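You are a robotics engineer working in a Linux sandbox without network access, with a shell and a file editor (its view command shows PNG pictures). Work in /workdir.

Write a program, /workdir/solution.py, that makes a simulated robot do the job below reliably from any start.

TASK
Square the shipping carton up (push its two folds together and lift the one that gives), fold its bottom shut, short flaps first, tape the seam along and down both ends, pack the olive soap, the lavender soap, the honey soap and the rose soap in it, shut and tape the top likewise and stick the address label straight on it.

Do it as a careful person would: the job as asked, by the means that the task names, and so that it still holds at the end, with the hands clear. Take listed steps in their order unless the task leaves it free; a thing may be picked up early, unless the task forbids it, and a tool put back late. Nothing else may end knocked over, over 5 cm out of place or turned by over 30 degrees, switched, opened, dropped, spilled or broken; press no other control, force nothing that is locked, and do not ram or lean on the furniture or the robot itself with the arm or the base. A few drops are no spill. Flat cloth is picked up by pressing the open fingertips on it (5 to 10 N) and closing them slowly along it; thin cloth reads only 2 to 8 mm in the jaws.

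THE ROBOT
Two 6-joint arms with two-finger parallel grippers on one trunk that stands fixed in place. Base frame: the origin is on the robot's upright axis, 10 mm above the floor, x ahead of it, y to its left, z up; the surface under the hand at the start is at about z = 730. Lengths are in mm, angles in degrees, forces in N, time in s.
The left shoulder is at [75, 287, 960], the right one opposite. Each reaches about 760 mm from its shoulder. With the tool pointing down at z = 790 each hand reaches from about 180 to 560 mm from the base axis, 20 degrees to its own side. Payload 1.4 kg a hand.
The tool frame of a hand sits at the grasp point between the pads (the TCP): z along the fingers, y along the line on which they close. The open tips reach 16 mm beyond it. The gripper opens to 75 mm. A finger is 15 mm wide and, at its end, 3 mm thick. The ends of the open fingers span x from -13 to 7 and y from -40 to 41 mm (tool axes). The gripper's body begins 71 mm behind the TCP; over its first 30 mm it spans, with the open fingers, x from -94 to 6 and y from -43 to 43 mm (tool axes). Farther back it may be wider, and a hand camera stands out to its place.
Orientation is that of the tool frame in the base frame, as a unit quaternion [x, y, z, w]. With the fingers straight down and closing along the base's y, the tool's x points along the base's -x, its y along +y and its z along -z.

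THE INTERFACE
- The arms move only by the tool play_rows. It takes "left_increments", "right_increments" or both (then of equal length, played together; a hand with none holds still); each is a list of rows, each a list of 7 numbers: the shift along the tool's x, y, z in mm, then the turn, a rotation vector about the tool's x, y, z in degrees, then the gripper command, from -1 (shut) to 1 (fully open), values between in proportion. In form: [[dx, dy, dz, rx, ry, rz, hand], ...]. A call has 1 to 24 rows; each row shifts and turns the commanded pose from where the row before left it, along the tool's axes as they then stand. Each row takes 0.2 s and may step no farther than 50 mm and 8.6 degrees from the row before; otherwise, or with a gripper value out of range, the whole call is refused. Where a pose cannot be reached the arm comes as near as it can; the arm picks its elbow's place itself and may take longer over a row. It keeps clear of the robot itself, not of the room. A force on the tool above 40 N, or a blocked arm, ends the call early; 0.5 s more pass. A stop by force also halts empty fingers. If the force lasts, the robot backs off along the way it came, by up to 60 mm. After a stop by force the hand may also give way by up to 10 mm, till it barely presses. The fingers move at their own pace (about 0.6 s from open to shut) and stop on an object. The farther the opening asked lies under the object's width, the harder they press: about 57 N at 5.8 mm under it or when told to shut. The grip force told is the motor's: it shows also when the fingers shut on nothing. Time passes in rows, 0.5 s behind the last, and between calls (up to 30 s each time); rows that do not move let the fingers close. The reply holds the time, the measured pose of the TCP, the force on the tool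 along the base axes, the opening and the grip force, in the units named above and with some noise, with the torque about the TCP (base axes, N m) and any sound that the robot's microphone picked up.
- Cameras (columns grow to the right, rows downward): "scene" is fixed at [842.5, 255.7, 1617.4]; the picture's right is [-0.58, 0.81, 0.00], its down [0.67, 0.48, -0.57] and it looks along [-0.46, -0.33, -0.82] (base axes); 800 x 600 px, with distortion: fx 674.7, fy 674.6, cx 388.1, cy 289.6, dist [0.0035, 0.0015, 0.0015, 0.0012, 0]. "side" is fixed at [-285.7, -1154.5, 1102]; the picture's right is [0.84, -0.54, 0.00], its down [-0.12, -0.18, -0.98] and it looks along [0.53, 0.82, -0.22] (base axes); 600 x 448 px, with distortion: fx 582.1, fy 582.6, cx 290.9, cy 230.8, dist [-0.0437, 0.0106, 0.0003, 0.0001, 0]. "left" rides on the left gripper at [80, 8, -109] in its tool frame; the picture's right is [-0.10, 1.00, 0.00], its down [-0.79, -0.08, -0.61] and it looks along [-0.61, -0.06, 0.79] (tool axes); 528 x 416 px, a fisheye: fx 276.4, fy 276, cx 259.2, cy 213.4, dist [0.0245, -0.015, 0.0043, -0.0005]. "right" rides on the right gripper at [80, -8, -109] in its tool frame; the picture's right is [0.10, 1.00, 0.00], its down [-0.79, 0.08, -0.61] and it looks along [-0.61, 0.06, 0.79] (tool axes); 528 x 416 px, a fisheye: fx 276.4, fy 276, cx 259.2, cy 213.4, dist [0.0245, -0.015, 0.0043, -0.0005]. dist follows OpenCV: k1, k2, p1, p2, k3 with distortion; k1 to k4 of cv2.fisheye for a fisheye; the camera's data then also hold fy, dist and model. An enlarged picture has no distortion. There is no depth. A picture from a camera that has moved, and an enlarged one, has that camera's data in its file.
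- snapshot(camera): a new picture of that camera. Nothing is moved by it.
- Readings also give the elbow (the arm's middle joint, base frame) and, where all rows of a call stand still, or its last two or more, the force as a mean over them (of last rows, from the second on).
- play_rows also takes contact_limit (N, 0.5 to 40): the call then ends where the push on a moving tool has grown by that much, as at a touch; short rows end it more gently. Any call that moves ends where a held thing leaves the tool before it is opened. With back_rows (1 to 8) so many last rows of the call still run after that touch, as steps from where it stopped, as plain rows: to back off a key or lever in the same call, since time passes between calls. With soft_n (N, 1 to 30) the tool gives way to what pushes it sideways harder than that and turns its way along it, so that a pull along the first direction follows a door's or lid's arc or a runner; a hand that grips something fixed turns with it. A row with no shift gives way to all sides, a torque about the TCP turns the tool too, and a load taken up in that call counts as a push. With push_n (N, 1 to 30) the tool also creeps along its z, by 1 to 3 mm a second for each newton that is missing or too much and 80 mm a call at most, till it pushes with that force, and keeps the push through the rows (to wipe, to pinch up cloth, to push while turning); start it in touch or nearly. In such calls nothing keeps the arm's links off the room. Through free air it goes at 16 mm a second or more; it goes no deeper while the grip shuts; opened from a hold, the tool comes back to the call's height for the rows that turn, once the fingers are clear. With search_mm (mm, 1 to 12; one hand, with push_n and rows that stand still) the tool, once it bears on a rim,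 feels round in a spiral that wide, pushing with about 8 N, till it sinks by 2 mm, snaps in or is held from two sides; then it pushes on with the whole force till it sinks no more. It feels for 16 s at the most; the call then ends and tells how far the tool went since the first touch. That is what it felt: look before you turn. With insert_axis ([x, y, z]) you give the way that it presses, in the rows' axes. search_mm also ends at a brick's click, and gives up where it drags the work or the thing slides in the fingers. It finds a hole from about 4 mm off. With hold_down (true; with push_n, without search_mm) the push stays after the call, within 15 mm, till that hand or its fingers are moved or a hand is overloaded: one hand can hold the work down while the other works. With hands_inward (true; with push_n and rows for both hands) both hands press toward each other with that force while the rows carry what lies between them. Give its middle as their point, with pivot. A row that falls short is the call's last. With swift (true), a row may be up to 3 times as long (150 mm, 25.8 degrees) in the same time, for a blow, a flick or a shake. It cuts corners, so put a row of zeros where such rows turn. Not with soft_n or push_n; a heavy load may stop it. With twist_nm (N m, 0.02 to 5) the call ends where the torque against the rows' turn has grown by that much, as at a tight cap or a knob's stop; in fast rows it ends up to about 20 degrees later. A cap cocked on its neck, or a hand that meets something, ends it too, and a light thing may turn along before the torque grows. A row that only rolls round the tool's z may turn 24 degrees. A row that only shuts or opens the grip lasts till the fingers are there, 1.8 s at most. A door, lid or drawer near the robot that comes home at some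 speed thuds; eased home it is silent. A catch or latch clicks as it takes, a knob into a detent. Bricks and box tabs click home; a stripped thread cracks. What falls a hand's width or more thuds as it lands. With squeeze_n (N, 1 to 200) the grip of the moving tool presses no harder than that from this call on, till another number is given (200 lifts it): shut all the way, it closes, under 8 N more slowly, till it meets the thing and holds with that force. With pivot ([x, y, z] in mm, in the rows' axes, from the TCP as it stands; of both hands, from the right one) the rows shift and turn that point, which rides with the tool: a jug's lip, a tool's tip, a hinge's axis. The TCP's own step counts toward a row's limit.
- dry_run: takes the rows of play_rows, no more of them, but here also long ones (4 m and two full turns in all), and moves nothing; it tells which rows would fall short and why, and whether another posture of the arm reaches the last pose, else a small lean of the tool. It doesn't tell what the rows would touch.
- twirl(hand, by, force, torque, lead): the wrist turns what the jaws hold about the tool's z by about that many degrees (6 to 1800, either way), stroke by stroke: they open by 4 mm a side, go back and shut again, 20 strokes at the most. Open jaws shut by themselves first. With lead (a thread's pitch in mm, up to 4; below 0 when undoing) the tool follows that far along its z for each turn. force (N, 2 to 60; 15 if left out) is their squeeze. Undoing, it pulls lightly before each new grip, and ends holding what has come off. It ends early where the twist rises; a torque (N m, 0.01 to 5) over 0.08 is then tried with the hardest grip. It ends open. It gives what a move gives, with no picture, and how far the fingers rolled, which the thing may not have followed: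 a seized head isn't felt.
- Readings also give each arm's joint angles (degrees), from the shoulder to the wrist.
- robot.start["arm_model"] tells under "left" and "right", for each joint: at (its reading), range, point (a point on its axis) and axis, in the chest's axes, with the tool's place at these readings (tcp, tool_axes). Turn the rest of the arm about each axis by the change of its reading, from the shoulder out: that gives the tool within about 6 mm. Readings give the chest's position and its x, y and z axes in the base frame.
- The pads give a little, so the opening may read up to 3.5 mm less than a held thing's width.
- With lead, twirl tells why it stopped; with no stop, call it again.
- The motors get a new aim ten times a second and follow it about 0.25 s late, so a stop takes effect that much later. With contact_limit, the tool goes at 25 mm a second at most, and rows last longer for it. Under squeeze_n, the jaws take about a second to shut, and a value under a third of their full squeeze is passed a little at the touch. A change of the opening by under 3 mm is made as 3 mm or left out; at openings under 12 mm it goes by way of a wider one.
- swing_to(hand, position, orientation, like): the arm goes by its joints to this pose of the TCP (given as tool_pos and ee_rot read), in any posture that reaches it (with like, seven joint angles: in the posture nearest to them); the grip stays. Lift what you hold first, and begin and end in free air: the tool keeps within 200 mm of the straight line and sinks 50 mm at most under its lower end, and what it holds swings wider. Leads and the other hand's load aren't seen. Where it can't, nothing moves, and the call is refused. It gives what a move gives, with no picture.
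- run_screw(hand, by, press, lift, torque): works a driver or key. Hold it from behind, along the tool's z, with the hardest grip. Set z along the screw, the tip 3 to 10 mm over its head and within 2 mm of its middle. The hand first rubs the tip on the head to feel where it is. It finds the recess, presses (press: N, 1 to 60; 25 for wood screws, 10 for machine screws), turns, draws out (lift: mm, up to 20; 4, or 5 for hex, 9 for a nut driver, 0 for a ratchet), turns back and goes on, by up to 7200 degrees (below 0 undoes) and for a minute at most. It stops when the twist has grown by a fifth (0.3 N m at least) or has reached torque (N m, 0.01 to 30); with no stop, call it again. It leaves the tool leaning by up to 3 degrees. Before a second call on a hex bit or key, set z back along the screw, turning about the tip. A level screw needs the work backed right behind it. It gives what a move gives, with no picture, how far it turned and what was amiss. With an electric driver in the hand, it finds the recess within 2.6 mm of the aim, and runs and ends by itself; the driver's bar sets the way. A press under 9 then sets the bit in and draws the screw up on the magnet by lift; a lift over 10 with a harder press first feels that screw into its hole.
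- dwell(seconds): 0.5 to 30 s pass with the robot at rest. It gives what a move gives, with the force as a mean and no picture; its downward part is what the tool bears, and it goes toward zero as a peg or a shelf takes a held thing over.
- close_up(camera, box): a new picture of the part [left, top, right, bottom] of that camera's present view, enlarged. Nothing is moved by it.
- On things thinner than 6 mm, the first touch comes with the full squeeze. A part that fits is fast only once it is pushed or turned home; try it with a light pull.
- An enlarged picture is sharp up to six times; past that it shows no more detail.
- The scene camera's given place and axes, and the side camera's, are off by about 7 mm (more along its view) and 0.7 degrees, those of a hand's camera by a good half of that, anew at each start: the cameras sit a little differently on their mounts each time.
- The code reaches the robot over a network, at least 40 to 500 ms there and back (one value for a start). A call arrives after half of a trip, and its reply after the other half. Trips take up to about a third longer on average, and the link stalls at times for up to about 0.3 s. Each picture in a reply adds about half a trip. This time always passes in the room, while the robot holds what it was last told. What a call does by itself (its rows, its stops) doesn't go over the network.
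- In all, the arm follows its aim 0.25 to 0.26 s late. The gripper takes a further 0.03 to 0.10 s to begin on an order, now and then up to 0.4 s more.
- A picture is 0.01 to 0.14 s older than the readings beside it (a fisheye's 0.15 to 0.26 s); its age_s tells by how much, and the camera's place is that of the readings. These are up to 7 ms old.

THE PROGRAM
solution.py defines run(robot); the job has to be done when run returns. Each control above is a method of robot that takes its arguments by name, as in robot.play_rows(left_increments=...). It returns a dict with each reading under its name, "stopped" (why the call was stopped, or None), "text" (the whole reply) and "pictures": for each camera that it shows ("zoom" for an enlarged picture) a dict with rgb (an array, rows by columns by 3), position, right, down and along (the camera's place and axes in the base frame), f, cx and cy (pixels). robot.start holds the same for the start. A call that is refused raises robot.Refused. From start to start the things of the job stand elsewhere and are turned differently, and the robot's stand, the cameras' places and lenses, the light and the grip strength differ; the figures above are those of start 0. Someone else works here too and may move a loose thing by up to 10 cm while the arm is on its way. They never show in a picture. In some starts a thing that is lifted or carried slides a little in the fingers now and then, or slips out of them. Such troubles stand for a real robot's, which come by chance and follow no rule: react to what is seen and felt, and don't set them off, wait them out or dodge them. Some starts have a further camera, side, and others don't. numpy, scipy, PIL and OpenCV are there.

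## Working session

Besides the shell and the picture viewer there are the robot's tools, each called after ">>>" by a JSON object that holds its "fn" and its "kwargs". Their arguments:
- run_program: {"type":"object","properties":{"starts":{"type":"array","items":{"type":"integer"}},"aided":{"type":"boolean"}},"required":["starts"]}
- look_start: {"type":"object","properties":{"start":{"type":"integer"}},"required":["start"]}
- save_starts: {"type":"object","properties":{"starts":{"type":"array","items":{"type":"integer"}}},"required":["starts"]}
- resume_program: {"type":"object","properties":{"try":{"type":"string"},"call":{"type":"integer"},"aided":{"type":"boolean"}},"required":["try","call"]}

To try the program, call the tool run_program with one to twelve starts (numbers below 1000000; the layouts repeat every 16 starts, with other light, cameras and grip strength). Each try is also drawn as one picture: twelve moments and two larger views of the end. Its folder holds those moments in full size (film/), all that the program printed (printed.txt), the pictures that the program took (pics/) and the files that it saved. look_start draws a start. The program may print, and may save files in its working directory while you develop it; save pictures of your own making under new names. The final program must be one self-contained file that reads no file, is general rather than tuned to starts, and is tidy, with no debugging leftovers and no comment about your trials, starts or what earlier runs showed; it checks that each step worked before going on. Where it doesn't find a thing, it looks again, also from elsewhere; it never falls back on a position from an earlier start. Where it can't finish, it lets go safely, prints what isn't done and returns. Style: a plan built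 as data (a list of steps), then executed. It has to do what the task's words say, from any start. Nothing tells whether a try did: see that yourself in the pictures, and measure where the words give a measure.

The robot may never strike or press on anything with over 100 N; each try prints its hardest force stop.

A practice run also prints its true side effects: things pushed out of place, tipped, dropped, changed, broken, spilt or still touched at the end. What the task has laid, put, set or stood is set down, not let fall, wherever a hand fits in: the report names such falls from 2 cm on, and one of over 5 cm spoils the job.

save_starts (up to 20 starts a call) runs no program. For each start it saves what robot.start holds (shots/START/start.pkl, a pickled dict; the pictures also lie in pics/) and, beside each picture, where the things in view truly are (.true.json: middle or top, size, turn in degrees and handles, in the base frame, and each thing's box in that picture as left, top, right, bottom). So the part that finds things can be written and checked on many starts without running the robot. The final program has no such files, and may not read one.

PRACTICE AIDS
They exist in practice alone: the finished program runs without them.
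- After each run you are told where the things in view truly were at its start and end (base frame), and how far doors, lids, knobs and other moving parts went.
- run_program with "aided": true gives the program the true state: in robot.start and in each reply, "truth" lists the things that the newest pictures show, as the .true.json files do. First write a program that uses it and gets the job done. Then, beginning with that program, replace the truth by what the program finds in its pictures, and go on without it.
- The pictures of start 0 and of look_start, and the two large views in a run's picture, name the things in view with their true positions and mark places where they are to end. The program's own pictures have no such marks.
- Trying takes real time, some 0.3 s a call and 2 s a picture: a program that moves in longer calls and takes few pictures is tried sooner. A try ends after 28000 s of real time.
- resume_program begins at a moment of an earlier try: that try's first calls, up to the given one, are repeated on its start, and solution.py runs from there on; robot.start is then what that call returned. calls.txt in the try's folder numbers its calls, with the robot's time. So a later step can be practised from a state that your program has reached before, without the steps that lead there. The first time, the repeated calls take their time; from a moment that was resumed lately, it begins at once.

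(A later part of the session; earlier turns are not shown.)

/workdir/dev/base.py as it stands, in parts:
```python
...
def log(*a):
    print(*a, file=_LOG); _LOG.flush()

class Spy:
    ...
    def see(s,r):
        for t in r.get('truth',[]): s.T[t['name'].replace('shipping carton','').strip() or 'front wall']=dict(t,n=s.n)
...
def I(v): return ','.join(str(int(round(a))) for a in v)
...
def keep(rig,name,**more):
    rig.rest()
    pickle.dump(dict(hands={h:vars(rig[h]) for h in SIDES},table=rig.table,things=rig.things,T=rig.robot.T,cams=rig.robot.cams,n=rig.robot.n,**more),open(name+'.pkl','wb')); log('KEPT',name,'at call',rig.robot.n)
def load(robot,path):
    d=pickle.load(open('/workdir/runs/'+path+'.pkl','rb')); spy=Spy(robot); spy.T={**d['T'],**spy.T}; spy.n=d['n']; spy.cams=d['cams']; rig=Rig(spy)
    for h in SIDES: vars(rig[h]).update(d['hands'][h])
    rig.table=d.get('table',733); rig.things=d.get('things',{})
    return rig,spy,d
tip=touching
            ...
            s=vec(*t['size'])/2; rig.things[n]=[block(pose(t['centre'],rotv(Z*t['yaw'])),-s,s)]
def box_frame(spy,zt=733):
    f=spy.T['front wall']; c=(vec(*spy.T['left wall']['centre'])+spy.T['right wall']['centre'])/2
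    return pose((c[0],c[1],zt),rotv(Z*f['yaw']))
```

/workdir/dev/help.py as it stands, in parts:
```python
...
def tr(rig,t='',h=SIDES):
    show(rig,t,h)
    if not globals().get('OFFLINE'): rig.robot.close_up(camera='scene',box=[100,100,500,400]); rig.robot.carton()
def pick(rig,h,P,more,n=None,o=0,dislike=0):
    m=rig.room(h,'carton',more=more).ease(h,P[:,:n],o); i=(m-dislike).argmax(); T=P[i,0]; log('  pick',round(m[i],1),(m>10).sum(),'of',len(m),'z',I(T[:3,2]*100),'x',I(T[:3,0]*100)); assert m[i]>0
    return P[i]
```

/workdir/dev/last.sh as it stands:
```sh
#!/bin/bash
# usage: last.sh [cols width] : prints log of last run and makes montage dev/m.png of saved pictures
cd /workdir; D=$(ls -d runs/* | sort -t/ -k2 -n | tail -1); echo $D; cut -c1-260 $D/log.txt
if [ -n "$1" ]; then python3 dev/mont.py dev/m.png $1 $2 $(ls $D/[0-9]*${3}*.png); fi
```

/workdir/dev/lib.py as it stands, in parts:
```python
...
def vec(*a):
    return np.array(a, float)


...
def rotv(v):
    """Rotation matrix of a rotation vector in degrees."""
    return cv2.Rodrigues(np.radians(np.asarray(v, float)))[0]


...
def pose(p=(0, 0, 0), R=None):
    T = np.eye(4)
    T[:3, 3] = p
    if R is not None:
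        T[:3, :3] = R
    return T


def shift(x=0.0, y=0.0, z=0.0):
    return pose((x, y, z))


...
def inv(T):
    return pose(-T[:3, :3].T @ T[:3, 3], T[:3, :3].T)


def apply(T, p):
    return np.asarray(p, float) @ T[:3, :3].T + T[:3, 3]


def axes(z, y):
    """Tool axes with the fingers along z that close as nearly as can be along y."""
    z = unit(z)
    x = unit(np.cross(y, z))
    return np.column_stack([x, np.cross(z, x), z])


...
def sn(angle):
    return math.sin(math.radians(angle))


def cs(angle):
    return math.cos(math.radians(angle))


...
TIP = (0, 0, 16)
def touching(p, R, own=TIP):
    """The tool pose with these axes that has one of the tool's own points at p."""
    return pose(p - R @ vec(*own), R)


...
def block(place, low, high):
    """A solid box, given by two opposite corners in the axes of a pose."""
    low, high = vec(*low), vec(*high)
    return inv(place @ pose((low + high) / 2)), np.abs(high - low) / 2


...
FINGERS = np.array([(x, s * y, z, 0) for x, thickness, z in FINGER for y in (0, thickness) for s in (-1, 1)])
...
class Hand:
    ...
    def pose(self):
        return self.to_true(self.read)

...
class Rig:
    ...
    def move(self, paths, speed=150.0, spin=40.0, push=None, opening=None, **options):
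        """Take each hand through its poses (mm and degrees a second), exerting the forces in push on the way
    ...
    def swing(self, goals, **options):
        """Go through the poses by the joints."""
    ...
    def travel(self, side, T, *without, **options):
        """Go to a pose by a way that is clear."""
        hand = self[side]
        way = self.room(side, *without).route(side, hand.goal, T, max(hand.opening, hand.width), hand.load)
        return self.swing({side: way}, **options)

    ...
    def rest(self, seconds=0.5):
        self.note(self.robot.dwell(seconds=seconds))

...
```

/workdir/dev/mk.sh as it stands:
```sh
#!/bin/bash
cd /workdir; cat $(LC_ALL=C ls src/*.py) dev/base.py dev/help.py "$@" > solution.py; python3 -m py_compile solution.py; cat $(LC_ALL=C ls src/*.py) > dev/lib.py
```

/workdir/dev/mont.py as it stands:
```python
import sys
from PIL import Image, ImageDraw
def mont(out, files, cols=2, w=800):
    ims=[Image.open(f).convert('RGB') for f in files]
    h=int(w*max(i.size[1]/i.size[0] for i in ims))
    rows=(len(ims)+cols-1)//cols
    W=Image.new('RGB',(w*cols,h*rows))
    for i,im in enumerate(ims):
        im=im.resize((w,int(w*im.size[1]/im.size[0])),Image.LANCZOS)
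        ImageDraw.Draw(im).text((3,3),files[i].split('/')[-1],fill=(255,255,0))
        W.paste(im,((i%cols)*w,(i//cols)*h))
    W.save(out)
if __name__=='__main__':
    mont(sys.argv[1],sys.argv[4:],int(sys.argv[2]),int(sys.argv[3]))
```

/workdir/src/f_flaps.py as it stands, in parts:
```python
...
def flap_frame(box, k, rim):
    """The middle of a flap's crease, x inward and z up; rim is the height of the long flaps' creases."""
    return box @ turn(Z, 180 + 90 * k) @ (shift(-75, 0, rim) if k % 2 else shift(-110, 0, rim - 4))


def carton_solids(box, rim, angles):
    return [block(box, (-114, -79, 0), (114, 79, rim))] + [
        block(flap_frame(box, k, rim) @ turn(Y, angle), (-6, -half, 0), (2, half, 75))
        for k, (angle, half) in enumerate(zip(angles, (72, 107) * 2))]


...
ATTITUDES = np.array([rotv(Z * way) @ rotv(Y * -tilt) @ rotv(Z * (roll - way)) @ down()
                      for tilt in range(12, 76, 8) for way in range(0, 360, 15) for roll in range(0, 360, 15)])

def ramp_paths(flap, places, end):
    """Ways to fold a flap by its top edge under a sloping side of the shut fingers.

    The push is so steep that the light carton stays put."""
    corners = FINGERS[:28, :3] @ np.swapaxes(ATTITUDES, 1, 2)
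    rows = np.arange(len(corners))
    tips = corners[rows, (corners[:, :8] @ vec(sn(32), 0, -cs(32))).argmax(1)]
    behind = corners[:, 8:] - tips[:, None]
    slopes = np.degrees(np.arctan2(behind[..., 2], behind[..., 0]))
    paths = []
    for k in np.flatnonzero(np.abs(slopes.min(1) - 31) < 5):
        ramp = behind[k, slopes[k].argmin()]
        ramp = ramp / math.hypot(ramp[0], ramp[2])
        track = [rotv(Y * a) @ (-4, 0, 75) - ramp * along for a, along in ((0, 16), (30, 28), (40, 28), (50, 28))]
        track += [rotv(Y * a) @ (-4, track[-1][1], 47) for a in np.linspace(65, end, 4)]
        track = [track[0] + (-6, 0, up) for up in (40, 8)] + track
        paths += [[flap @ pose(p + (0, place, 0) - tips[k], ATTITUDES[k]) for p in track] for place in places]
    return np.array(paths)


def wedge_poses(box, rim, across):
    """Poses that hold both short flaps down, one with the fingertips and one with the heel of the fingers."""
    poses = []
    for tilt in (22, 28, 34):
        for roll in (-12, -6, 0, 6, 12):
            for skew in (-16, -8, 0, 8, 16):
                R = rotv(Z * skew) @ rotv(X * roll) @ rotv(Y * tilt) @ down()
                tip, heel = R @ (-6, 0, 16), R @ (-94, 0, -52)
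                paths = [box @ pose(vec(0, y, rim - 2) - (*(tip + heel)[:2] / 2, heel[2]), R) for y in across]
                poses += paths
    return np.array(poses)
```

>>> {"fn": "resume_program", "kwargs": {"try": "017_start7", "call": 204, "aided": true}}

```text
start 7: the program ran to its end; ended at 419 s after 59 calls; force stops 0; side effects: so carton left bottom is still touched; so carton front bottom is still touched; picture: runs/034_start7/film.png
truly, at the start (base frame, mm): shipping carton middle [412.0, -76.0, 735.0], turned -89.0 degrees; olive soap middle [323.0, 152.0, 750.0], turned 177.0 degrees; shipping carton inside top [372.0, -76.0, 812.0], turned -89.0 degrees; lavender soap middle [348.0, 287.0, 750.0], turned -26.0 degrees; honey soap middle [444.0, 115.0, 750.0], turned -3.0 degrees; rose soap middle [493.0, 283.0, 750.0], turned -161.0 degrees; address label middle [551.0, 151.0, 808.0], turned -89.0 degrees; shipping carton left bottom flap middle [331.0, -42.0, 742.0], turned to 0.0 degrees (shut 90.0, open 0.0); shipping carton front bottom flap middle [328.0, -77.0, 735.0], turned to 0.0 degrees (shut 90.0, open 0.0); shipping carton left wall middle [411.0, -41.0, 742.0], turned to 2.0 degrees (shut 90.0, open 0.0); shipping carton back bottom flap middle [330.0, -227.0, 744.0], turned to 0.0 degrees (shut 90.0, open 0.0); shipping carton left top flap middle [491.0, -39.0, 742.0], turned to 0.0 degrees (shut 90.0, open 0.0); label feeder middle [589.0, 152.0, 771.0], turned -89.0 degrees; shipping carton back wall middle [414.0, -226.0, 744.0], turned to 178.0 degrees (shut 90.0, open 0.0); shipping carton front top flap middle [496.0, -74.0, 735.0], turned to 0.0 degrees (shut 90.0, open 0.0); shipping carton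 right bottom flap middle [335.0, -262.0, 738.0], turned to -0.0 degrees (shut 90.0, open 0.0)
truly, at the end (base frame, mm): shipping carton middle [375.0, -134.0, 854.0], turned -78.0 degrees; olive soap middle [323.0, 152.0, 750.0], turned 177.0 degrees; lavender soap middle [348.0, 287.0, 750.0], turned -26.0 degrees; honey soap middle [444.0, 115.0, 750.0], turned -3.0 degrees; address label middle [551.0, 151.0, 808.0], turned -89.0 degrees; shipping carton front bottom flap middle [389.0, -131.0, 935.0], turned to 22.0 degrees (shut 90.0, open 0.0); shipping carton right bottom flap middle [463.0, -187.0, 896.0], turned to 88.1 degrees (shut 90.0, open 0.0); shipping carton left bottom flap middle [426.0, -7.0, 933.0], turned to 3.4 degrees (shut 90.0, open 0.0); shipping carton right wall middle [473.0, -224.0, 853.0], turned to 92.4 degrees (shut 90.0, open 0.0); shipping carton back bottom flap middle [525.0, -94.0, 937.0], turned to -1.4 degrees (shut 90.0, open 0.0); shipping carton left wall middle [425.0, -5.0, 853.0], turned to 92.4 degrees (shut 90.0, open 0.0); shipping carton right top flap middle [473.0, -224.0, 773.0], turned to -0.0 degrees (shut 90.0, open 0.0); shipping carton back wall middle [523.0, -95.0, 853.0], turned to 87.6 degrees (shut 90.0, open 0.0); shipping carton front top flap middle [367.0, -136.0, 770.0], turned to -11.8 degrees (shut 90.0, open 0.0); shipping carton left top flap middle [425.0, -6.0, 773.0], turned to 1.2 degrees (shut 90.0, open 0.0); shipping carton back top flap middle [515.0, -97.0, 770.0], turned to 13.2 degrees (shut 90.0, open 0.0)
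truly, parts that move: shipping carton left bottom flap turns from 90 (shut) to 0 (open) degrees: 0 at the start, -0.1 to 3.5 on the way, 3.4 at the end; shipping carton front bottom flap turns from 90 (shut) to 0 (open) degrees: 0 at the start, 0 to 25.9 on the way, 22 at the end; shipping carton left wall turns from 90 (shut) to 0 (open) degrees: 2 at the start, 2 to 92.4 on the way, 92.4 at the end; shipping carton back bottom flap turns from 90 (shut) to 0 (open) degrees: 0 at the start, -1.6 to 13 on the way, -1.4 at the end; shipping carton left top flap turns from 90 (shut) to 0 (open) degrees: 0 at the start, 0 to 1.2 on the way, 1.2 at the end; shipping carton back wall turns from 90 (shut) to 0 (open) degrees: 178 at the start, 87.6 to 178 on the way, 87.6 at the end; shipping carton front top flap turns from 90 (shut) to 0 (open) degrees: 0 at the start, -12 to 1.7 on the way, -11.8 at the end; shipping carton right bottom flap turns from 90 (shut) to 0 (open) degrees: -0 at the start, -0 to 88.1 on the way, 88.1 at the end
```

```bash
cd /workdir && dev/last.sh 3 440
```

```text
runs/034_start7
[208] free |l 437,-30,1011 e1,1,-1 1d F3,-2,1 M2,-2,-1 w29.5
  T  295,-67,855 -83.0 90 W 90 90 b 0,-0,-0,0 t ?,0,?,-1
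[217] set |l 307,300,991 e2,0,-2 1d F2,0,0 M3,2,-1 w29.5 |r 301,-297,993 e-5,3,0 0d F1,1,1 M-4,0,1 w29.5
  T  348,-159,855 -75.0 90 W 85 95 b 0,0,-0,0 t ?,0,1,?
KEPT set at call 219
  pick 26.3 20 of 918 z 45,-12,-88 x 20,-95,23
[222] k0 30 |r 487,-244,981 e8,-7,15 5d F-1,-2,9 M8,4,1 w0.0
  T  357,-140,856 -75.0 91 W 78 102 b 0,12,-0,0 t ?,0,1,7
[225] 65 |r 478,-206,944 e7,-1,9 4d F0,-1,4 M-1,3,-6 w0.0
  T  361,-146,855 -78.0 90 W 86 94 b 0,57,0,-2 t ?,0,1,1
[228] 120 |r 485,-208,913 e14,-5,20 7d F-1,-1,13 M14,7,-1 w0.0
  T  361,-119,855 -75.0 90 W 87 93 b 0,72,0,-2 t ?,0,-1,4
  pick 20.0 18 of 1224 z 0,34,-94 x -26,91,33
[234] k2 30 |r 404,-45,964 e-2,0,-2 1d F1,1,1 M-1,3,-4 w0.0
  T  344,-101,855 -76.0 90 W 88 92 b 0,39,0,-2 t 1,?,0,1
[237] 120 |r 411,-80,897 e-4,0,-2 1d F0,1,3 M-29,1,-9 w0.0
  T  349,-129,874 -76.0 89 W 87 93 b 0,86,0,-2 t 1,?,0,1
  pick 6.2 0 of 300 z -7,56,-83 x -10,82,56
[242] wedge |r 444,-85,910 e-3,1,3 0d F0,1,4 M-46,6,4 w0.0
  T  351,-134,855 -74.0 90 W 87 93 b -0,87,0,-2 t 1,?,0,1
KEPT wedge at call 244
  pick 20.9 10 of 612 z -24,-90,-37 x 34,28,-90
[247] near 30 |l 338,-92,974 e-5,-5,13 4d F-4,3,7 M12,-4,9 w0.0 |r 444,-86,909 e-2,0,2 0d F0,0,4 M-28,8,2 w0.0
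  T  359,-137,855 -78.0 90 W 92 88 b -0,88,7,-2 t 1,?,-0,2
[249] near 50 |l 360,-89,967 e-4,-7,21 6d F-4,4,9 M8,-11,3 w0.0 |r 445,-86,908 e-1,0,2 1d F0,0,3 M-21,-1,1 w0.0
  T  361,-137,855 -78.0 90 W 92 88 b -0,88,25,-2 t 1,?,-1,3
[251] out |l 360,-89,967 e-4,-7,21 6d F-4,4,10 M11,-5,1 w0.0 |r 443,-85,993 e-3,1,-4 0d F-2,0,-1 M3,-4,-2 w0.0
  T  361,-137,855 -78.0 90 W 92 88 b -0,88,25,-2 t 1,?,-1,3
[255] near 90 |l 373,-92,959 e-5,-15,45 11d F-5,6,29 M171,-6,32 w0.0
  T  375,-134,854 -78.0 90 W 92 88 b 4,88,24,-2 t 1,-0,-12,?
KEPT near at call 257
  pick 26.6 164 of 612 z 60,-35,-72 x -12,-93,35
[261] far 90 |l 374,-93,959 e-5,-15,45 11d F-5,4,28 M167,-3,34 w0.0 |r 494,-267,945 e16,1,27 7d F4,2,17 M50,143,-34 w0.0
  T  375,-134,854 -78.0 90 W 92 88 b 3,88,22,-1 t 1,-0,-12,?
KEPT both at call 263
```

View /workdir/dev/m.png

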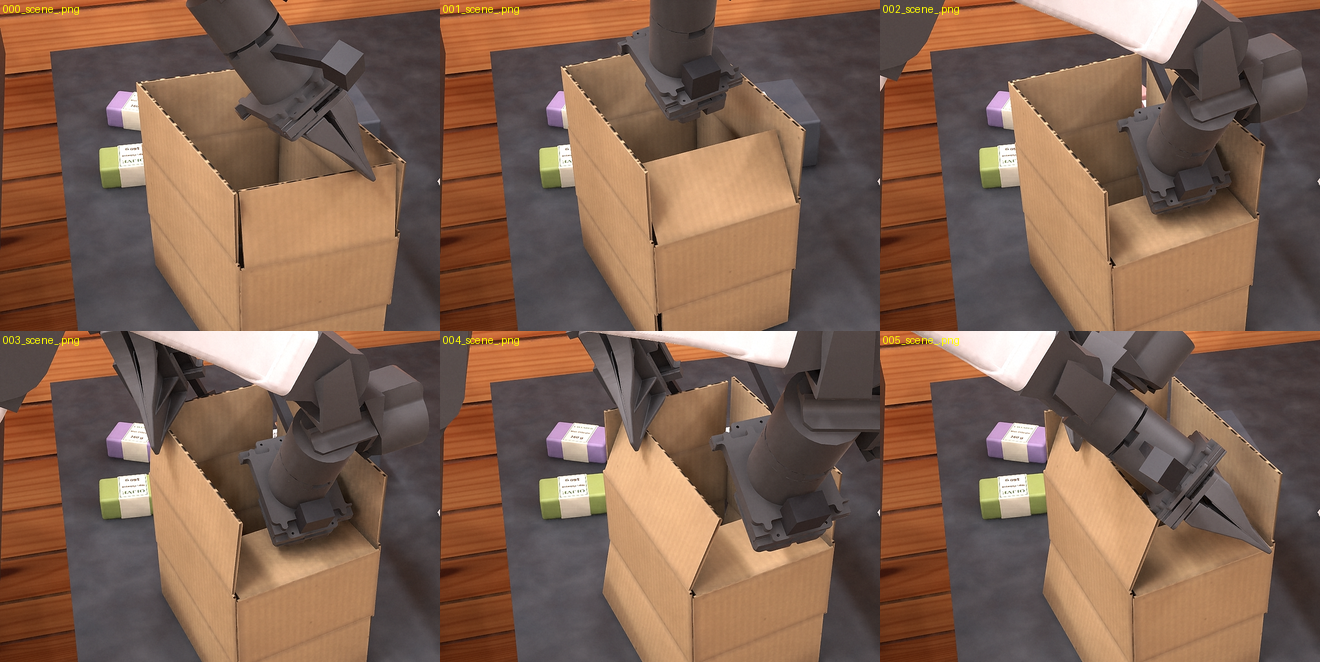

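```bash
cd /workdir && python3 - <<'E'
s=open('src/f_flaps.py').read()
a=s.index("        track = [rotv(Y * a) @ (-4, 0, 75)"); b=s.index("        paths += [[flap")
s=s[:a]+'''        track = [rotv(Y * a) @ (-4, 0, 75) - ramp * 19 for a in RAMP_ANGLES]
        track += [rotv(Y * a) @ (-4, track[-1][1], 55) for a in np.linspace(70, end, 4)]
        track = [track[0] + (0, 0, up) for up in (40, 8)] + track
'''+s[b:]
s=s.replace('''

def ramp_paths(''','''
RAMP_ANGLES = (0, 12, 26, 40, 55)


def ramp_push(flap, end, strength):
    """The forces that a flap takes along such a way."""
    stages = [(0, 0), (0, 0), (7.5, 12), (7, 15), (5.5, 15), (4.5, 15), (4, 15)] + [(5, 90 - a) for a in np.linspace(75, end, 4)]
    return np.array([flap[:3, :3] @ rotv(Y * -slant) @ -Z * force * strength for force, slant in stages])


def ramp_paths(''')
open('src/f_flaps.py','w').write(s)
s=open('dev/base.py').read()
s=s[:s.index('def box_frame')]+'''def box_frame(spy,zt=733):
    f=spy.T['front wall']; new=lambda n:spy.T[n]['n']>=spy.n-1
    a,b=('front wall','back wall') if new('back wall') and new('front wall') else ('left wall','right wall')
    if not (new(a) and new(b)): log('  STALE')
    c=(vec(*spy.T[a]['centre'])+spy.T[b]['centre'])/2
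    return pose((c[0],c[1],zt),rotv(Z*f['yaw']))
'''
open('dev/base.py','w').write(s)
E
cat > dev/exp.py <<'E'
def run(robot):
    rig,spy,d=load(robot,'034_start7/set'); L,R=rig['left'],rig['right']; off=globals().get('OFFLINE')
    B=d['B']; H=166.5; A=[0,0,0,0]; F=S=low=None
    def upd(look=True):
        nonlocal B,F,S,low
        if look and not off: tr(rig,'look',()); B=box_frame(spy)
        S=rig.things['carton']=carton_solids(B,H,A); F=[flap_frame(B,k,H) for k in range(4)]; low=block(B,(-114,-79,0),(114,79,H-25))
    def go(h,P,G,*cuts):
        for a,b in zip(cuts,cuts[1:]): rig.move({h:P[a:b]},speed=40,push={h:(G[a:b],TIP)}); tr(rig,f'{b} dev {I(apply(inv(B),apply(rig[h].pose,TIP))-apply(inv(B),apply(P[b-1],TIP)))}',h)
    upd(); h='right'; P=pick(rig,h,ramp_paths(F[0],(0,),118),S[2:])
    R.opening=0; rig.travel(h,P[0]); go(h,P,ramp_push(F[0],118,1),1,3,5,7,9,11); rig.rest(1); see(rig,'end',())
    rig.move({h:shift(0,0,70)@R.goal}); A[0]=70; upd()
    P=pick(rig,h,ramp_paths(F[2],(-15,0),112),[S[2],S[4],block(B,(60,-79,0),(114,79,H-4))])
    rig.travel(h,P[0]); go(h,P,ramp_push(F[2],112,1),1,3,7,11); rig.rest(1); see(rig,'end',()); rig.move({h:shift(0,0,70)@R.goal}); A[2]=70; upd(); keep(rig,'shorts',B=B)
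    S=carton_solids(B,H,[90,-8,90,45]); W=wedge_poses(B,H,(20,25,30,35)); W=pick(rig,h,np.stack([shift(0,0,90)@W,W],1),[S[2],S[4]])
    rig.travel(h,W[0]); rig.move({h:W[1]},speed=60,push={h:(-6*Z,(-50,0,-18))}); upd(); see(rig,'wedge',h)
    h='left'; L.opening=0; P=pick(rig,h,ramp_paths(F[3],(55,70),90),[S[2],low],7); G=ramp_push(F[3],90,1.4)
    rig.travel(h,P[0]); go(h,P,G,1,3,5,7); see(rig,'near 55','right')
    rig.move({'right':W[0]},speed=80); rig.move({'right':shift(0,-120,0)@R.goal}); go(h,P,G,7,11); see(rig,'near 90',()); A=[90,0,90,90]; upd(); keep(rig,'near',B=B)
    h='right'; P=pick(rig,h,ramp_paths(F[1],(20,40),90),[low])
    rig.travel(h,P[0]); go(h,P,ramp_push(F[1],90,1.4),1,7,11); see(rig,'far 90','left'); A=[90]*4; upd(); keep(rig,'both',B=B)
E
dev/mk.sh dev/exp.py && python3 dev/fake.py 034_start7/set 2>&1 | cut -c1-200 | grep -v '^\['
```

```text
  pick 22.8 7 of 306 z 24,-24,-94 x 22,-93,30
  pick 20.7 13 of 612 z 0,34,-94 x -26,91,33
KEPT shorts at call 237
  pick 6.2 0 of 300 z -7,56,-83 x -10,82,56
  pick 16.8 1 of 612 z 46,-80,-37 x -88,-40,-24
KEPT near at call 250
  pick 26.6 243 of 612 z 69,0,-72 x -36,-87,-35
KEPT both at call 255
robot s 65
```

>>> {"fn": "resume_program", "kwargs": {"try": "034_start7", "call": 219, "aided": true}}

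```text
start 7: the program ran to its end; ended at 430 s after 63 calls; force stops 0; side effects: so carton back bottom is still touched; so carton front bottom is still touched; picture: runs/035_start7/film.png
truly, at the start (base frame, mm): shipping carton middle [412.0, -76.0, 735.0], turned -89.0 degrees; olive soap middle [323.0, 152.0, 750.0], turned 177.0 degrees; shipping carton inside top [372.0, -76.0, 812.0], turned -89.0 degrees; lavender soap middle [348.0, 287.0, 750.0], turned -26.0 degrees; honey soap middle [444.0, 115.0, 750.0], turned -3.0 degrees; rose soap middle [493.0, 283.0, 750.0], turned -161.0 degrees; address label middle [551.0, 151.0, 808.0], turned -89.0 degrees; shipping carton left bottom flap middle [331.0, -42.0, 742.0], turned to 0.0 degrees (shut 90.0, open 0.0); shipping carton front bottom flap middle [328.0, -77.0, 735.0], turned to 0.0 degrees (shut 90.0, open 0.0); shipping carton left wall middle [411.0, -41.0, 742.0], turned to 2.0 degrees (shut 90.0, open 0.0); shipping carton back bottom flap middle [330.0, -227.0, 744.0], turned to 0.0 degrees (shut 90.0, open 0.0); shipping carton left top flap middle [491.0, -39.0, 742.0], turned to 0.0 degrees (shut 90.0, open 0.0); label feeder middle [589.0, 152.0, 771.0], turned -89.0 degrees; shipping carton back wall middle [414.0, -226.0, 744.0], turned to 178.0 degrees (shut 90.0, open 0.0); shipping carton front top flap middle [496.0, -74.0, 735.0], turned to 0.0 degrees (shut 90.0, open 0.0); shipping carton right bottom flap middle [335.0, -262.0, 738.0], turned to -0.0 degrees (shut 90.0, open 0.0)
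truly, at the end (base frame, mm): shipping carton middle [365.0, -166.0, 855.0], turned -75.0 degrees; olive soap middle [323.0, 152.0, 750.0], turned 177.0 degrees; shipping carton inside top [440.0, -146.0, 894.0], turned -75.0 degrees; lavender soap middle [348.0, 287.0, 750.0], turned -26.0 degrees; honey soap middle [444.0, 115.0, 750.0], turned -3.0 degrees; address label middle [551.0, 151.0, 808.0], turned -89.0 degrees; shipping carton back bottom flap middle [483.0, -139.0, 919.0], turned to 59.7 degrees (shut 90.0, open 0.0); shipping carton left bottom flap middle [420.0, -78.0, 896.0], turned to 90.0 degrees (shut 90.0, open 0.0); shipping carton front bottom flap middle [402.0, -156.0, 900.0], turned to 90.3 degrees (shut 90.0, open 0.0); shipping carton right bottom flap middle [461.0, -219.0, 896.0], turned to 90.0 degrees (shut 90.0, open 0.0); shipping carton left wall middle [411.0, -40.0, 854.0], turned to 88.0 degrees (shut 90.0, open 0.0); shipping carton back wall middle [515.0, -131.0, 854.0], turned to 92.0 degrees (shut 90.0, open 0.0); shipping carton right wall middle [470.0, -256.0, 854.0], turned to 88.0 degrees (shut 90.0, open 0.0); shipping carton left top flap middle [411.0, -41.0, 775.0], turned to 1.1 degrees (shut 90.0, open 0.0); shipping carton front top flap middle [361.0, -167.0, 771.0], turned to -6.4 degrees (shut 90.0, open 0.0); shipping carton back top flap middle [510.0, -132.0, 771.0], turned to 7.2 degrees (shut 90.0, open 0.0)
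truly, parts that move: shipping carton left bottom flap turns from 90 (shut) to 0 (open) degrees: 0 at the start, -0.4 to 102.4 on the way, 90 at the end; shipping carton front bottom flap turns from 90 (shut) to 0 (open) degrees: 0 at the start, -1.5 to 90.3 on the way, 90.3 at the end; shipping carton left wall turns from 90 (shut) to 0 (open) degrees: 2 at the start, 2 to 92.4 on the way, 88 at the end; shipping carton back bottom flap turns from 90 (shut) to 0 (open) degrees: 0 at the start, -1.5 to 59.7 on the way, 59.7 at the end; shipping carton left top flap turns from 90 (shut) to 0 (open) degrees: 0 at the start, 0 to 1.2 on the way, 1.1 at the end; shipping carton back wall turns from 90 (shut) to 0 (open) degrees: 178 at the start, 87.6 to 178 on the way, 92 at the end; shipping carton front top flap turns from 90 (shut) to 0 (open) degrees: 0 at the start, -6.4 to 1.7 on the way, -6.4 at the end; shipping carton right bottom flap turns from 90 (shut) to 0 (open) degrees: -0 at the start, -2.8 to 90 on the way, 90 at the end
```

```bash
cd /workdir && dev/last.sh 3 440
```

```text
runs/035_start7
[219] look
  T  348,-159,855 -75.0 90 W 85 95 b 0,0,-0,0 t ?,0,1,?
  pick 22.8 7 of 306 z 24,-24,-94 x 22,-93,30
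[222] 3 dev 0,-1,4 |r 462,-270,982 e11,-13,21 8d F-1,0,19 M18,12,4 w0.0
  T  351,-159,855 -75.0 90 W ? 95 b 0,-3,-0,0 t ?,0,-1,1
[224] 5 dev -3,3,2 |r 457,-234,975 e9,-7,15 6d F-1,1,12 M4,8,-3 w0.0
  T  351,-159,856 -75.0 90 W 85 95 b 0,31,-0,-0 t ?,0,?,1
[226] 7 dev -6,-2,-6 |r 444,-204,944 e2,-3,3 2d F1,0,4 M5,5,5 w0.0
  T  345,-143,855 -74.0 90 W 86 94 b 0,55,-0,-2 t ?,0,0,0
[228] 9 dev 1,-5,-2 |r 440,-200,918 e3,-8,7 3d F0,-1,8 M14,17,5 w0.0
  T  339,-109,855 -73.0 90 W ? 94 b 0,62,-0,-2 t ?,0,0,0
[230] 11 dev 25,-3,21 |r 448,-224,910 e8,-19,25 10d F-2,-2,19 M13,14,11 w0.0
  T  347,-128,870 -74.0 90 W 87 93 b 0,82,-0,-2 t ?,0,-1,2
[233] end
  T  347,-128,870 -74.0 90 W 87 93 b 0,82,-0,-2 t 1,0,-1,2
[236] look
  T  341,-107,855 -74.0 90 W 86 94 b -0,46,-0,-2 t ?,0,-1,1
  pick 17.0 6 of 612 z 8,33,-94 x -53,82,24
[240] 3 dev 5,-4,-6 |r 378,32,973 e2,18,16 6d F-2,0,17 M-45,-8,1 w0.0
  T  341,-107,855 -74.0 90 W 86 94 b -0,46,-0,-2 t 1,?,-1,1
[242] 7 dev 6,-5,-9 |r 395,-30,941 e-1,5,1 1d F0,2,2 M-7,0,0 w0.0
  T  344,-116,855 -74.0 90 W 86 94 b 54,46,-1,-1 t 1,?,-1,1
[244] 11 dev -18,3,14 |r 399,-16,909 e3,21,21 7d F-2,1,18 M-30,-8,-13 w0.0
  T  350,-136,865 -75.0 90 W 87 93 b 75,46,-1,-1 t 1,0,-4,4
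[247] end
  T  350,-136,865 -75.0 90 W 87 93 b 75,46,-1,-1 t 1,0,-4,4
[249] look
  T  350,-160,855 -74.0 90 W 86 94 b 42,46,-1,-1 t 1,?,-1,1
KEPT shorts at call 251
  pick 6.2 0 of 300 z -8,55,-83 x -12,82,56
[253] look
  T  356,-168,855 -74.0 90 W 87 93 b 97,85,-2,-2 t 1,?,-1,1
[255] wedge |r 444,-79,909 e-1,12,15 5d F0,1,9 M-18,-3,-4 w0.0
  T  356,-168,855 -74.0 90 W 87 93 b 97,85,-2,-2 t 1,?,-1,1
  pick 1.6 0 of 612 z 48,-79,-37 x -88,-41,-24
[258] 3 dev -5,10,-10 |l 323,-123,964 e21,-32,64 16d F-2,5,18 M5,-29,16 w0.0
  T  356,-168,855 -74.0 90 W 87 93 b 99,85,6,-2 t 1,?,-0,1
[260] 5 dev -4,10,-8 |l 355,-115,960 e15,-19,45 11d F0,-1,10 M10,-15,2 w0.0
  T  356,-168,855 -74.0 90 W 87 93 b 100,85,31,-2 t 1,?,-0,1
[262] 7 dev -4,-1,-10 |l 373,-109,935 e2,-14,28 7d F-2,2,7 M-3,-5,9 w0.0
  T  357,-168,855 -74.0 90 W 87 93 b 102,86,58,-2 t 1,?,-1,1
[264] near 55 |r 445,-79,907 e-1,11,13 4d F-1,2,6 M11,2,2 w0.0
  T  357,-168,855 -74.0 90 W 87 93 b 102,86,59,-2 t 1,?,-1,1
[268] 11 dev -3,-6,-7 |l 382,-108,904 e10,-19,41 10d F-4,5,14 M-15,-2,-2 w0.0
  T  358,-168,855 -75.0 90 W 88 92 b 90,90,90,-2 t 1,?,-1,?
[270] near 90
  T  358,-168,855 -75.0 90 W 88 92 b 90,90,90,-2 t 1,?,-1,?
[271] look
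  T  358,-168,855 -75.0 90 W 88 92 b 90,90,90,-2 t 1,?,-1,?
KEPT near at call 273
  pick 26.6 176 of 612 z 67,18,-72 x -67,55,-49
[275] 7 dev -1,-2,-2 |r 459,-161,949 e26,11,26 9d F2,0,11 M-7,17,-6 w0.0
  T  361,-167,855 -75.0 90 W 88 92 b 90,90,90,48 t 1,?,-3,?
[277] 11 dev 0,15,13 |r 464,-161,931 e41,16,41 14d F1,1,16 M3,-9,-4 w0.0
  T  365,-166,855 -75.0 90 W 88 92 b 90,90,90,60 t 1,?,-6,7
[279] far 90 |l 387,-107,904 e15,-18,41 10d F-3,2,10 M-26,-21,42 w0.0
  T  365,-166,855 -75.0 90 W 88 92 b 90,90,90,60 t 1,?,-6,7
[280] look
  T  365,-166,855 -75.0 90 W 88 92 b 90,90,90,60 t 1,?,-6,7
KEPT both at call 282
```

View /workdir/dev/m.png

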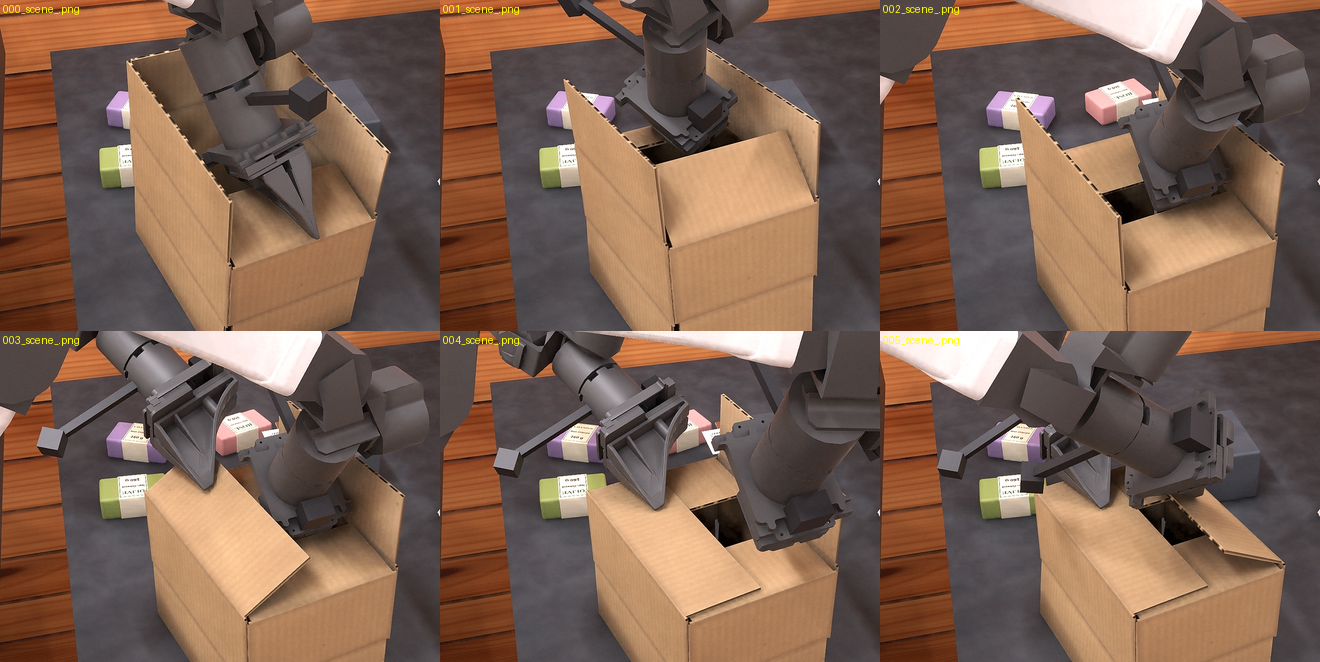

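```bash
cd /workdir
python3 - <<'E'
s=open('src/f_flaps.py').read()
a=s.index("RAMP_ANGLES ="); b=s.index("def wedge_poses")
s=s[:a]+'''RAMP = ((0, 0, 7.5), (12, 0, 7), (26, 2, 5.5), (40, 6, 4.5), (55, 11, 4), (68, 15, 4))  # flap angle, hand's turn, force


def ramp_push(flap, end, strength):
    """The forces that a flap takes along such a way."""
    stages = [(0, 0)] * 2 + [(force, 14) for *_, force in RAMP] + [(5, 90 - a) for a in np.linspace(80, end, 3)]
    return np.array([flap[:3, :3] @ rotv(Y * -slant) @ -Z * force * strength for force, slant in stages])


def ramp_paths(flap, places, end):
    """Ways to fold a flap by its top edge under a sloping side of the shut fingers.

    The push is so steep that the light carton stays put."""
    corners = FINGERS[:28, :3] @ np.swapaxes(ATTITUDES, 1, 2)
    tips = corners[np.arange(len(corners)), (corners[:, :8] @ vec(sn(25), 0, -cs(25))).argmax(1)]
    behind = corners[:, 8:] - tips[:, None]
    slopes = np.degrees(np.arctan2(behind[..., 2], behind[..., 0]))
    paths = []
    for k in np.flatnonzero(np.abs(slopes.min(1) - 27) < 4):
        ramp = behind[k, slopes[k].argmin()]
        ramp = 17 * ramp / math.hypot(ramp[0], ramp[2])
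        path = [pose(rotv(Y * a) @ (-4, 0, 75), rotv(Y * flatter)) @ pose(-tips[k] - ramp, ATTITUDES[k])
                for a, flatter, _ in RAMP]
        path += [pose(rotv(Y * a) @ (-4, -ramp[1], 57), rotv(Y * flatter)) @ pose(-tips[k], ATTITUDES[k])
                 for a, flatter in np.linspace((80, 15), (end, 0), 3)]
        path = np.array([shift(0, 0, up) @ path[0] for up in (40, 8)] + path)
        paths += [flap @ shift(0, place, 0) @ path for place in places]
    return np.array(paths)


'''+s[b:]
open('src/f_flaps.py','w').write(s)
s=open('dev/exp.py').read()
s=s.replace("(55,70)","(70,85)").replace("1,3,5,7,9,11","1,7,9,11").replace("1,3,7,11","1,7,9,11").replace("1,3,5,7)","1,7)").replace("1,7,11","1,7,9,11").replace("(-15,0),112","(-15,0),118").replace("F[2],112","F[2],118")
open('dev/exp.py','w').write(s)
E
dev/mk.sh dev/exp.py && python3 dev/fake.py 034_start7/set 2>&1 | cut -c1-200 | grep -v '^\['
```

```text
  pick 22.1 4 of 238 z 24,-24,-94 x 22,-93,30
  pick 16.7 8 of 476 z 9,33,-94 x -51,82,24
KEPT shorts at call 235
  pick 6.2 0 of 300 z -7,56,-83 x -10,82,56
  pick 26.5 9 of 476 z 46,-80,-37 x -88,-40,-24
KEPT near at call 247
  pick 26.6 177 of 476 z 43,75,-50 x -88,22,-43
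KEPT both at call 253
robot s 63
```

```bash
cd /workdir && sed -i 's/i=(m-dislike).argmax()/i=(np.minimum(m,18)+0.1*m-dislike-8*P[:,0,2,2]).argmax()/' dev/help.py && cat >> dev/exp.py <<'E'
    h='left'; P=np.array([[B@touching(vec(-85,0,H+4+up),rotv(Y*-t)@axes(-Z,r*Y)) for up in (55,0)] for t in (30,40,50) for r in (1,-1)]); P=pick(rig,h,P,[low],o=70)
    rig.move({h:shift(0,0,60)@L.goal}); rig.swing({h:P[0]},opening=70); rig.move({h:P[1]},speed=50,push={h:(-9*Z,TIP)}); rig.move({'right':shift(0,0,60)@R.goal}); rig.move({h:P[1]},speed=50,push={h:(-18*Z,TIP)}); see(rig,'held',h); upd(); keep(rig,'held',B=B)
E
dev/mk.sh dev/exp.py && python3 dev/fake.py 034_start7/set 2>&1 | cut -c1-200 | grep -v '^\['
```

```text
  pick 22.1 4 of 238 z 24,-24,-94 x 22,-93,30
  pick 16.7 8 of 476 z 9,33,-94 x -51,82,24
KEPT shorts at call 235
  pick 6.1 0 of 300 z 5,38,-92 x -15,92,37
  pick -2.6 0 of 476 z -12,-45,-88 x -95,-20,23
Traceback (most recent call last):
  File "/workdir/dev/fake.py", line 20, in <module>
    f=Fake(pickle.load(open('/workdir/runs/'+sys.argv[1]+'.pkl','rb'))); S.run(f); print('robot s',round(f.t))
                                                                         ~~~~~^^^
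  File "/workdir/solution.py", line 909, in run
    h='left'; L.opening=0; P=pick(rig,h,ramp_paths(F[3],(70,85),90),[S[2],low],7); G=ramp_push(F[3],90,1.4)
                             ~~~~^^^^^^^^^^^^^^^^^^^^^^^^^^^^^^^^^^^^^^^^^^^^^^^^
  File "/workdir/solution.py", line 891, in pick
    m=rig.room(h,'carton',more=more).ease(h,P[:,:n],o); i=(np.minimum(m,18)+0.1*m-dislike-8*P[:,0,2,2]).argmax(); T=P[i,0]; log('  pick',round(m[i],1),(m>10).sum(),'of',len(m),'z',I(T[:3,2]*100),'x',I
                                                                                                                                                                                                        
AssertionError
```

>>> {"fn": "resume_program", "kwargs": {"try": "034_start7", "call": 219, "aided": true}}

```text
start 7: the program crashed; ended at 387 s after 33 calls; force stops 0; side effects: so carton left bottom is still touched; so carton right bottom is still touched; picture: runs/036_start7/film.png
truly, at the start (base frame, mm): shipping carton middle [412.0, -76.0, 735.0], turned -89.0 degrees; olive soap middle [323.0, 152.0, 750.0], turned 177.0 degrees; shipping carton inside top [372.0, -76.0, 812.0], turned -89.0 degrees; lavender soap middle [348.0, 287.0, 750.0], turned -26.0 degrees; honey soap middle [444.0, 115.0, 750.0], turned -3.0 degrees; rose soap middle [493.0, 283.0, 750.0], turned -161.0 degrees; address label middle [551.0, 151.0, 808.0], turned -89.0 degrees; shipping carton left bottom flap middle [331.0, -42.0, 742.0], turned to 0.0 degrees (shut 90.0, open 0.0); shipping carton front bottom flap middle [328.0, -77.0, 735.0], turned to 0.0 degrees (shut 90.0, open 0.0); shipping carton left wall middle [411.0, -41.0, 742.0], turned to 2.0 degrees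 (shut 90.0, open 0.0); shipping carton back bottom flap middle [330.0, -227.0, 744.0], turned to 0.0 degrees (shut 90.0, open 0.0); shipping carton left top flap middle [491.0, -39.0, 742.0], turned to 0.0 degrees (shut 90.0, open 0.0); label feeder middle [589.0, 152.0, 771.0], turned -89.0 degrees; shipping carton back wall middle [414.0, -226.0, 744.0], turned to 178.0 degrees (shut 90.0, open 0.0); shipping carton front top flap middle [496.0, -74.0, 735.0], turned to 0.0 degrees (shut 90.0, open 0.0); shipping carton right bottom flap middle [335.0, -262.0, 738.0], turned to -0.0 degrees (shut 90.0, open 0.0)
truly, at the end (base frame, mm): shipping carton middle [346.0, -143.0, 855.0], turned -75.0 degrees; olive soap middle [323.0, 152.0, 750.0], turned 177.0 degrees; shipping carton inside top [420.0, -123.0, 894.0], turned -75.0 degrees; lavender soap middle [348.0, 287.0, 750.0], turned -26.0 degrees; honey soap middle [444.0, 115.0, 750.0], turned -3.0 degrees; rose soap middle [493.0, 283.0, 750.0], turned -161.0 degrees; address label middle [551.0, 151.0, 808.0], turned -89.0 degrees; shipping carton left bottom flap middle [399.0, -46.0, 872.0], turned to 130.9 degrees (shut 90.0, open 0.0); shipping carton left wall middle [393.0, -18.0, 855.0], turned to 87.5 degrees (shut 90.0, open 0.0); shipping carton back wall middle [496.0, -110.0, 855.0], turned to 92.5 degrees (shut 90.0, open 0.0); shipping carton back bottom flap middle [497.0, -110.0, 939.0], turned to -1.5 degrees (shut 90.0, open 0.0); shipping carton left top flap middle [393.0, -19.0, 775.0], turned to 1.2 degrees (shut 90.0, open 0.0); shipping carton back top flap middle [496.0, -110.0, 771.0], turned to 0.9 degrees (shut 90.0, open 0.0); shipping carton right bottom flap middle [441.0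, -197.0, 893.0], turned to 95.0 degrees (shut 90.0, open 0.0); shipping carton front bottom flap middle [346.0, -143.0, 939.0], turned to -0.0 degrees (shut 90.0, open 0.0); shipping carton front top flap middle [346.0, -143.0, 771.0], turned to -0.1 degrees (shut 90.0, open 0.0)
truly, parts that move: shipping carton left bottom flap turns from 90 (shut) to 0 (open) degrees: 0 at the start, 0 to 131 on the way, 130.9 at the end; shipping carton front bottom flap turns from 90 (shut) to 0 (open) degrees: 0 at the start, 0 to 0 on the way, -0 at the end; shipping carton left wall turns from 90 (shut) to 0 (open) degrees: 2 at the start, 2 to 87.5 on the way, 87.5 at the end; shipping carton back bottom flap turns from 90 (shut) to 0 (open) degrees: 0 at the start, -1.5 to 0.3 on the way, -1.5 at the end; shipping carton left top flap turns from 90 (shut) to 0 (open) degrees: 0 at the start, 0 to 1.2 on the way, 1.2 at the end; shipping carton back wall turns from 90 (shut) to 0 (open) degrees: 178 at the start, 92.5 to 178 on the way, 92.5 at the end; shipping carton front top flap turns from 90 (shut) to 0 (open) degrees: 0 at the start, -1.8 to 1.3 on the way, -0.1 at the end; shipping carton right bottom flap turns from 90 (shut) to 0 (open) degrees: -0 at the start, -0 to 130.6 on the way, 95 at the end
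Traceback (most recent call last):
  File "solution.py", line 909, in run
    h='left'; L.opening=0; P=pick(rig,h,ramp_paths(F[3],(70,85),90),[S[2],low],7); G=ramp_push(F[3],90,1.4)
                             ~~~~^^^^^^^^^^^^^^^^^^^^^^^^^^^^^^^^^^^^^^^^^^^^^^^^
  File "solution.py", line 891, in pick
    m=rig.room(h,'carton',more=more).ease(h,P[:,:n],o); i=(np.minimum(m,18)+0.1*m-dislike-8*P[:,0,2,2]).argmax(); T=P[i,0]; log('  pick',round(m[i],1),(m>10).sum(),'of',len(m),'z',I(T[:3,2]*100),'x',I(T[:3,0]*100)); assert m[i]>0
                                                                                                                                                                                                                               ^^^^^^
AssertionError
```

```bash
cd /workdir && dev/last.sh 4 380
```

```text
runs/036_start7
[219] look
  T  348,-159,855 -75.0 90 W 85 95 b 0,0,-0,0 t ?,0,1,?
  pick 22.1 4 of 238 z 24,-24,-94 x 22,-93,30
[222] 7 dev -7,0,-7 |r 444,-199,947 e2,-2,5 2d F0,-2,3 M2,1,2 w0.0
  T  349,-156,855 -75.0 90 W 86 94 b 0,61,-0,-2 t ?,0,?,0
[224] 9 dev -4,-3,-6 |r 438,-190,920 e1,-7,8 4d F-1,-2,6 M-4,5,1 w0.0
  T  346,-145,855 -75.0 90 W 87 93 b 0,84,-0,-2 t ?,0,?,0
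[226] 11 dev 4,-4,-3 |r 441,-205,887 e4,-1,3 3d F2,3,4 M-8,-2,0 w0.0
  T  347,-145,855 -75.0 90 W 88 92 b ?,130,-0,-2 t ?,0,1,0
[229] end
  T  347,-145,855 -75.0 90 W 88 92 b 0,131,-0,-2 t ?,0,1,0
[232] look
  T  347,-150,855 -75.0 90 W 87 93 b 0,76,-0,-2 t ?,0,?,0
  pick 16.7 8 of 476 z 9,33,-94 x -51,82,24
[236] 7 dev 7,-6,-11 |r 403,-78,943 e-3,3,1 0d F0,-1,5 M-9,2,-5 w0.0
  T  351,-149,855 -75.0 90 W 88 92 b 61,76,-0,-2 t 1,?,-2,?
[238] 9 dev 4,-4,-9 |r 407,-88,918 e-2,7,7 3d F-3,1,3 M4,-2,-5 w0.0
  T  349,-150,855 -75.0 90 W 87 93 b 88,76,-0,-2 t 1,?,-0,1
[240] 11 dev -4,-4,-3 |r 403,-74,886 e1,3,2 1d F1,-2,5 M-1,8,2 w0.0
  T  348,-150,855 -75.0 90 W 87 93 b 129,84,-0,-2 t 1,?,-0,1
[243] end
  T  348,-150,855 -75.0 90 W 87 93 b 129,84,-0,-2 t 1,?,-0,1
[245] look
  T  346,-143,855 -75.0 90 W 87 93 b 75,76,-0,-2 t 1,?,?,1
KEPT shorts at call 247
  pick 6.1 0 of 300 z 5,38,-92 x -15,92,37
[249] look
  T  346,-143,855 -75.0 90 W 88 92 b 131,95,-0,-2 t 1,?,-0,1
[251] wedge |r 442,-67,879 e0,5,5 2d F0,0,5 M-2,5,6 w0.0
  T  346,-143,855 -75.0 90 W 88 92 b 131,95,-0,-2 t 1,?,-0,1
  pick -1.7 0 of 476 z -23,-41,-88 x -20,-87,45
```

View /workdir/dev/m.png

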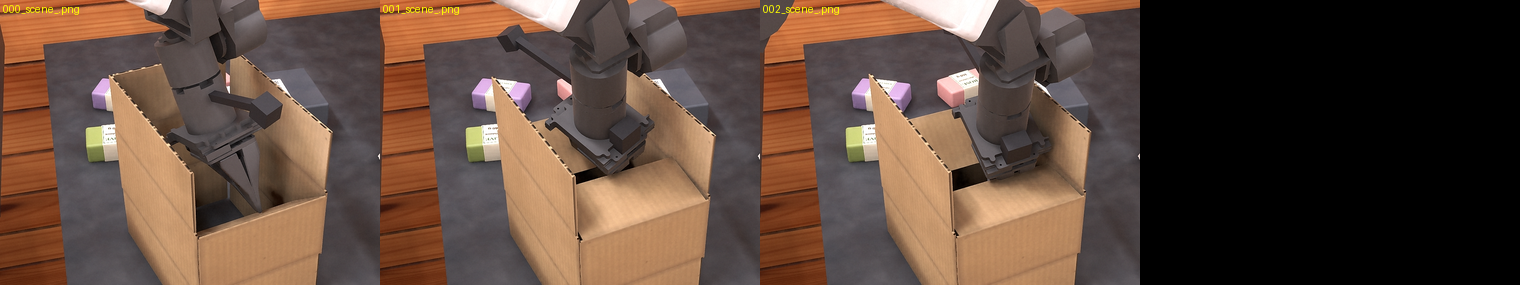

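```bash
cd /workdir && sed -i 's/for tilt in (22, 28, 34):/for tilt in (33,):/' src/f_flaps.py && cp dev/exp.py dev/exp_close.py && python3 - <<'E'
s=open('dev/exp.py').read()
s=s.replace('034_start7/set','036_start7/shorts').replace('A=[0,0,0,0]','A=[75,0,75,0]')
a=s.index("P=pick(rig,h,ramp_paths(F[0]"); b=s.index("    S=carton_solids(B,H,[90,-8")
s=s[:a]+'\n'+s[b:]
open('dev/exp.py','w').write(s)
E
dev/mk.sh dev/exp.py && python3 dev/fake.py 036_start7/shorts 2>&1 | cut -c1-200 | grep -v '^\['
```

```text
  pick 6.1 0 of 100 z -7,54,-84 x -10,83,54
  pick 20.6 6 of 476 z 43,-75,-50 x -87,-50,0
KEPT near at call 259
  pick 26.4 177 of 476 z 29,51,-81 x -33,85,42
KEPT both at call 265
  pick 25.9 2 of 6 z 20,-74,-64 x -17,62,-77
KEPT held at call 272
robot s 42
```

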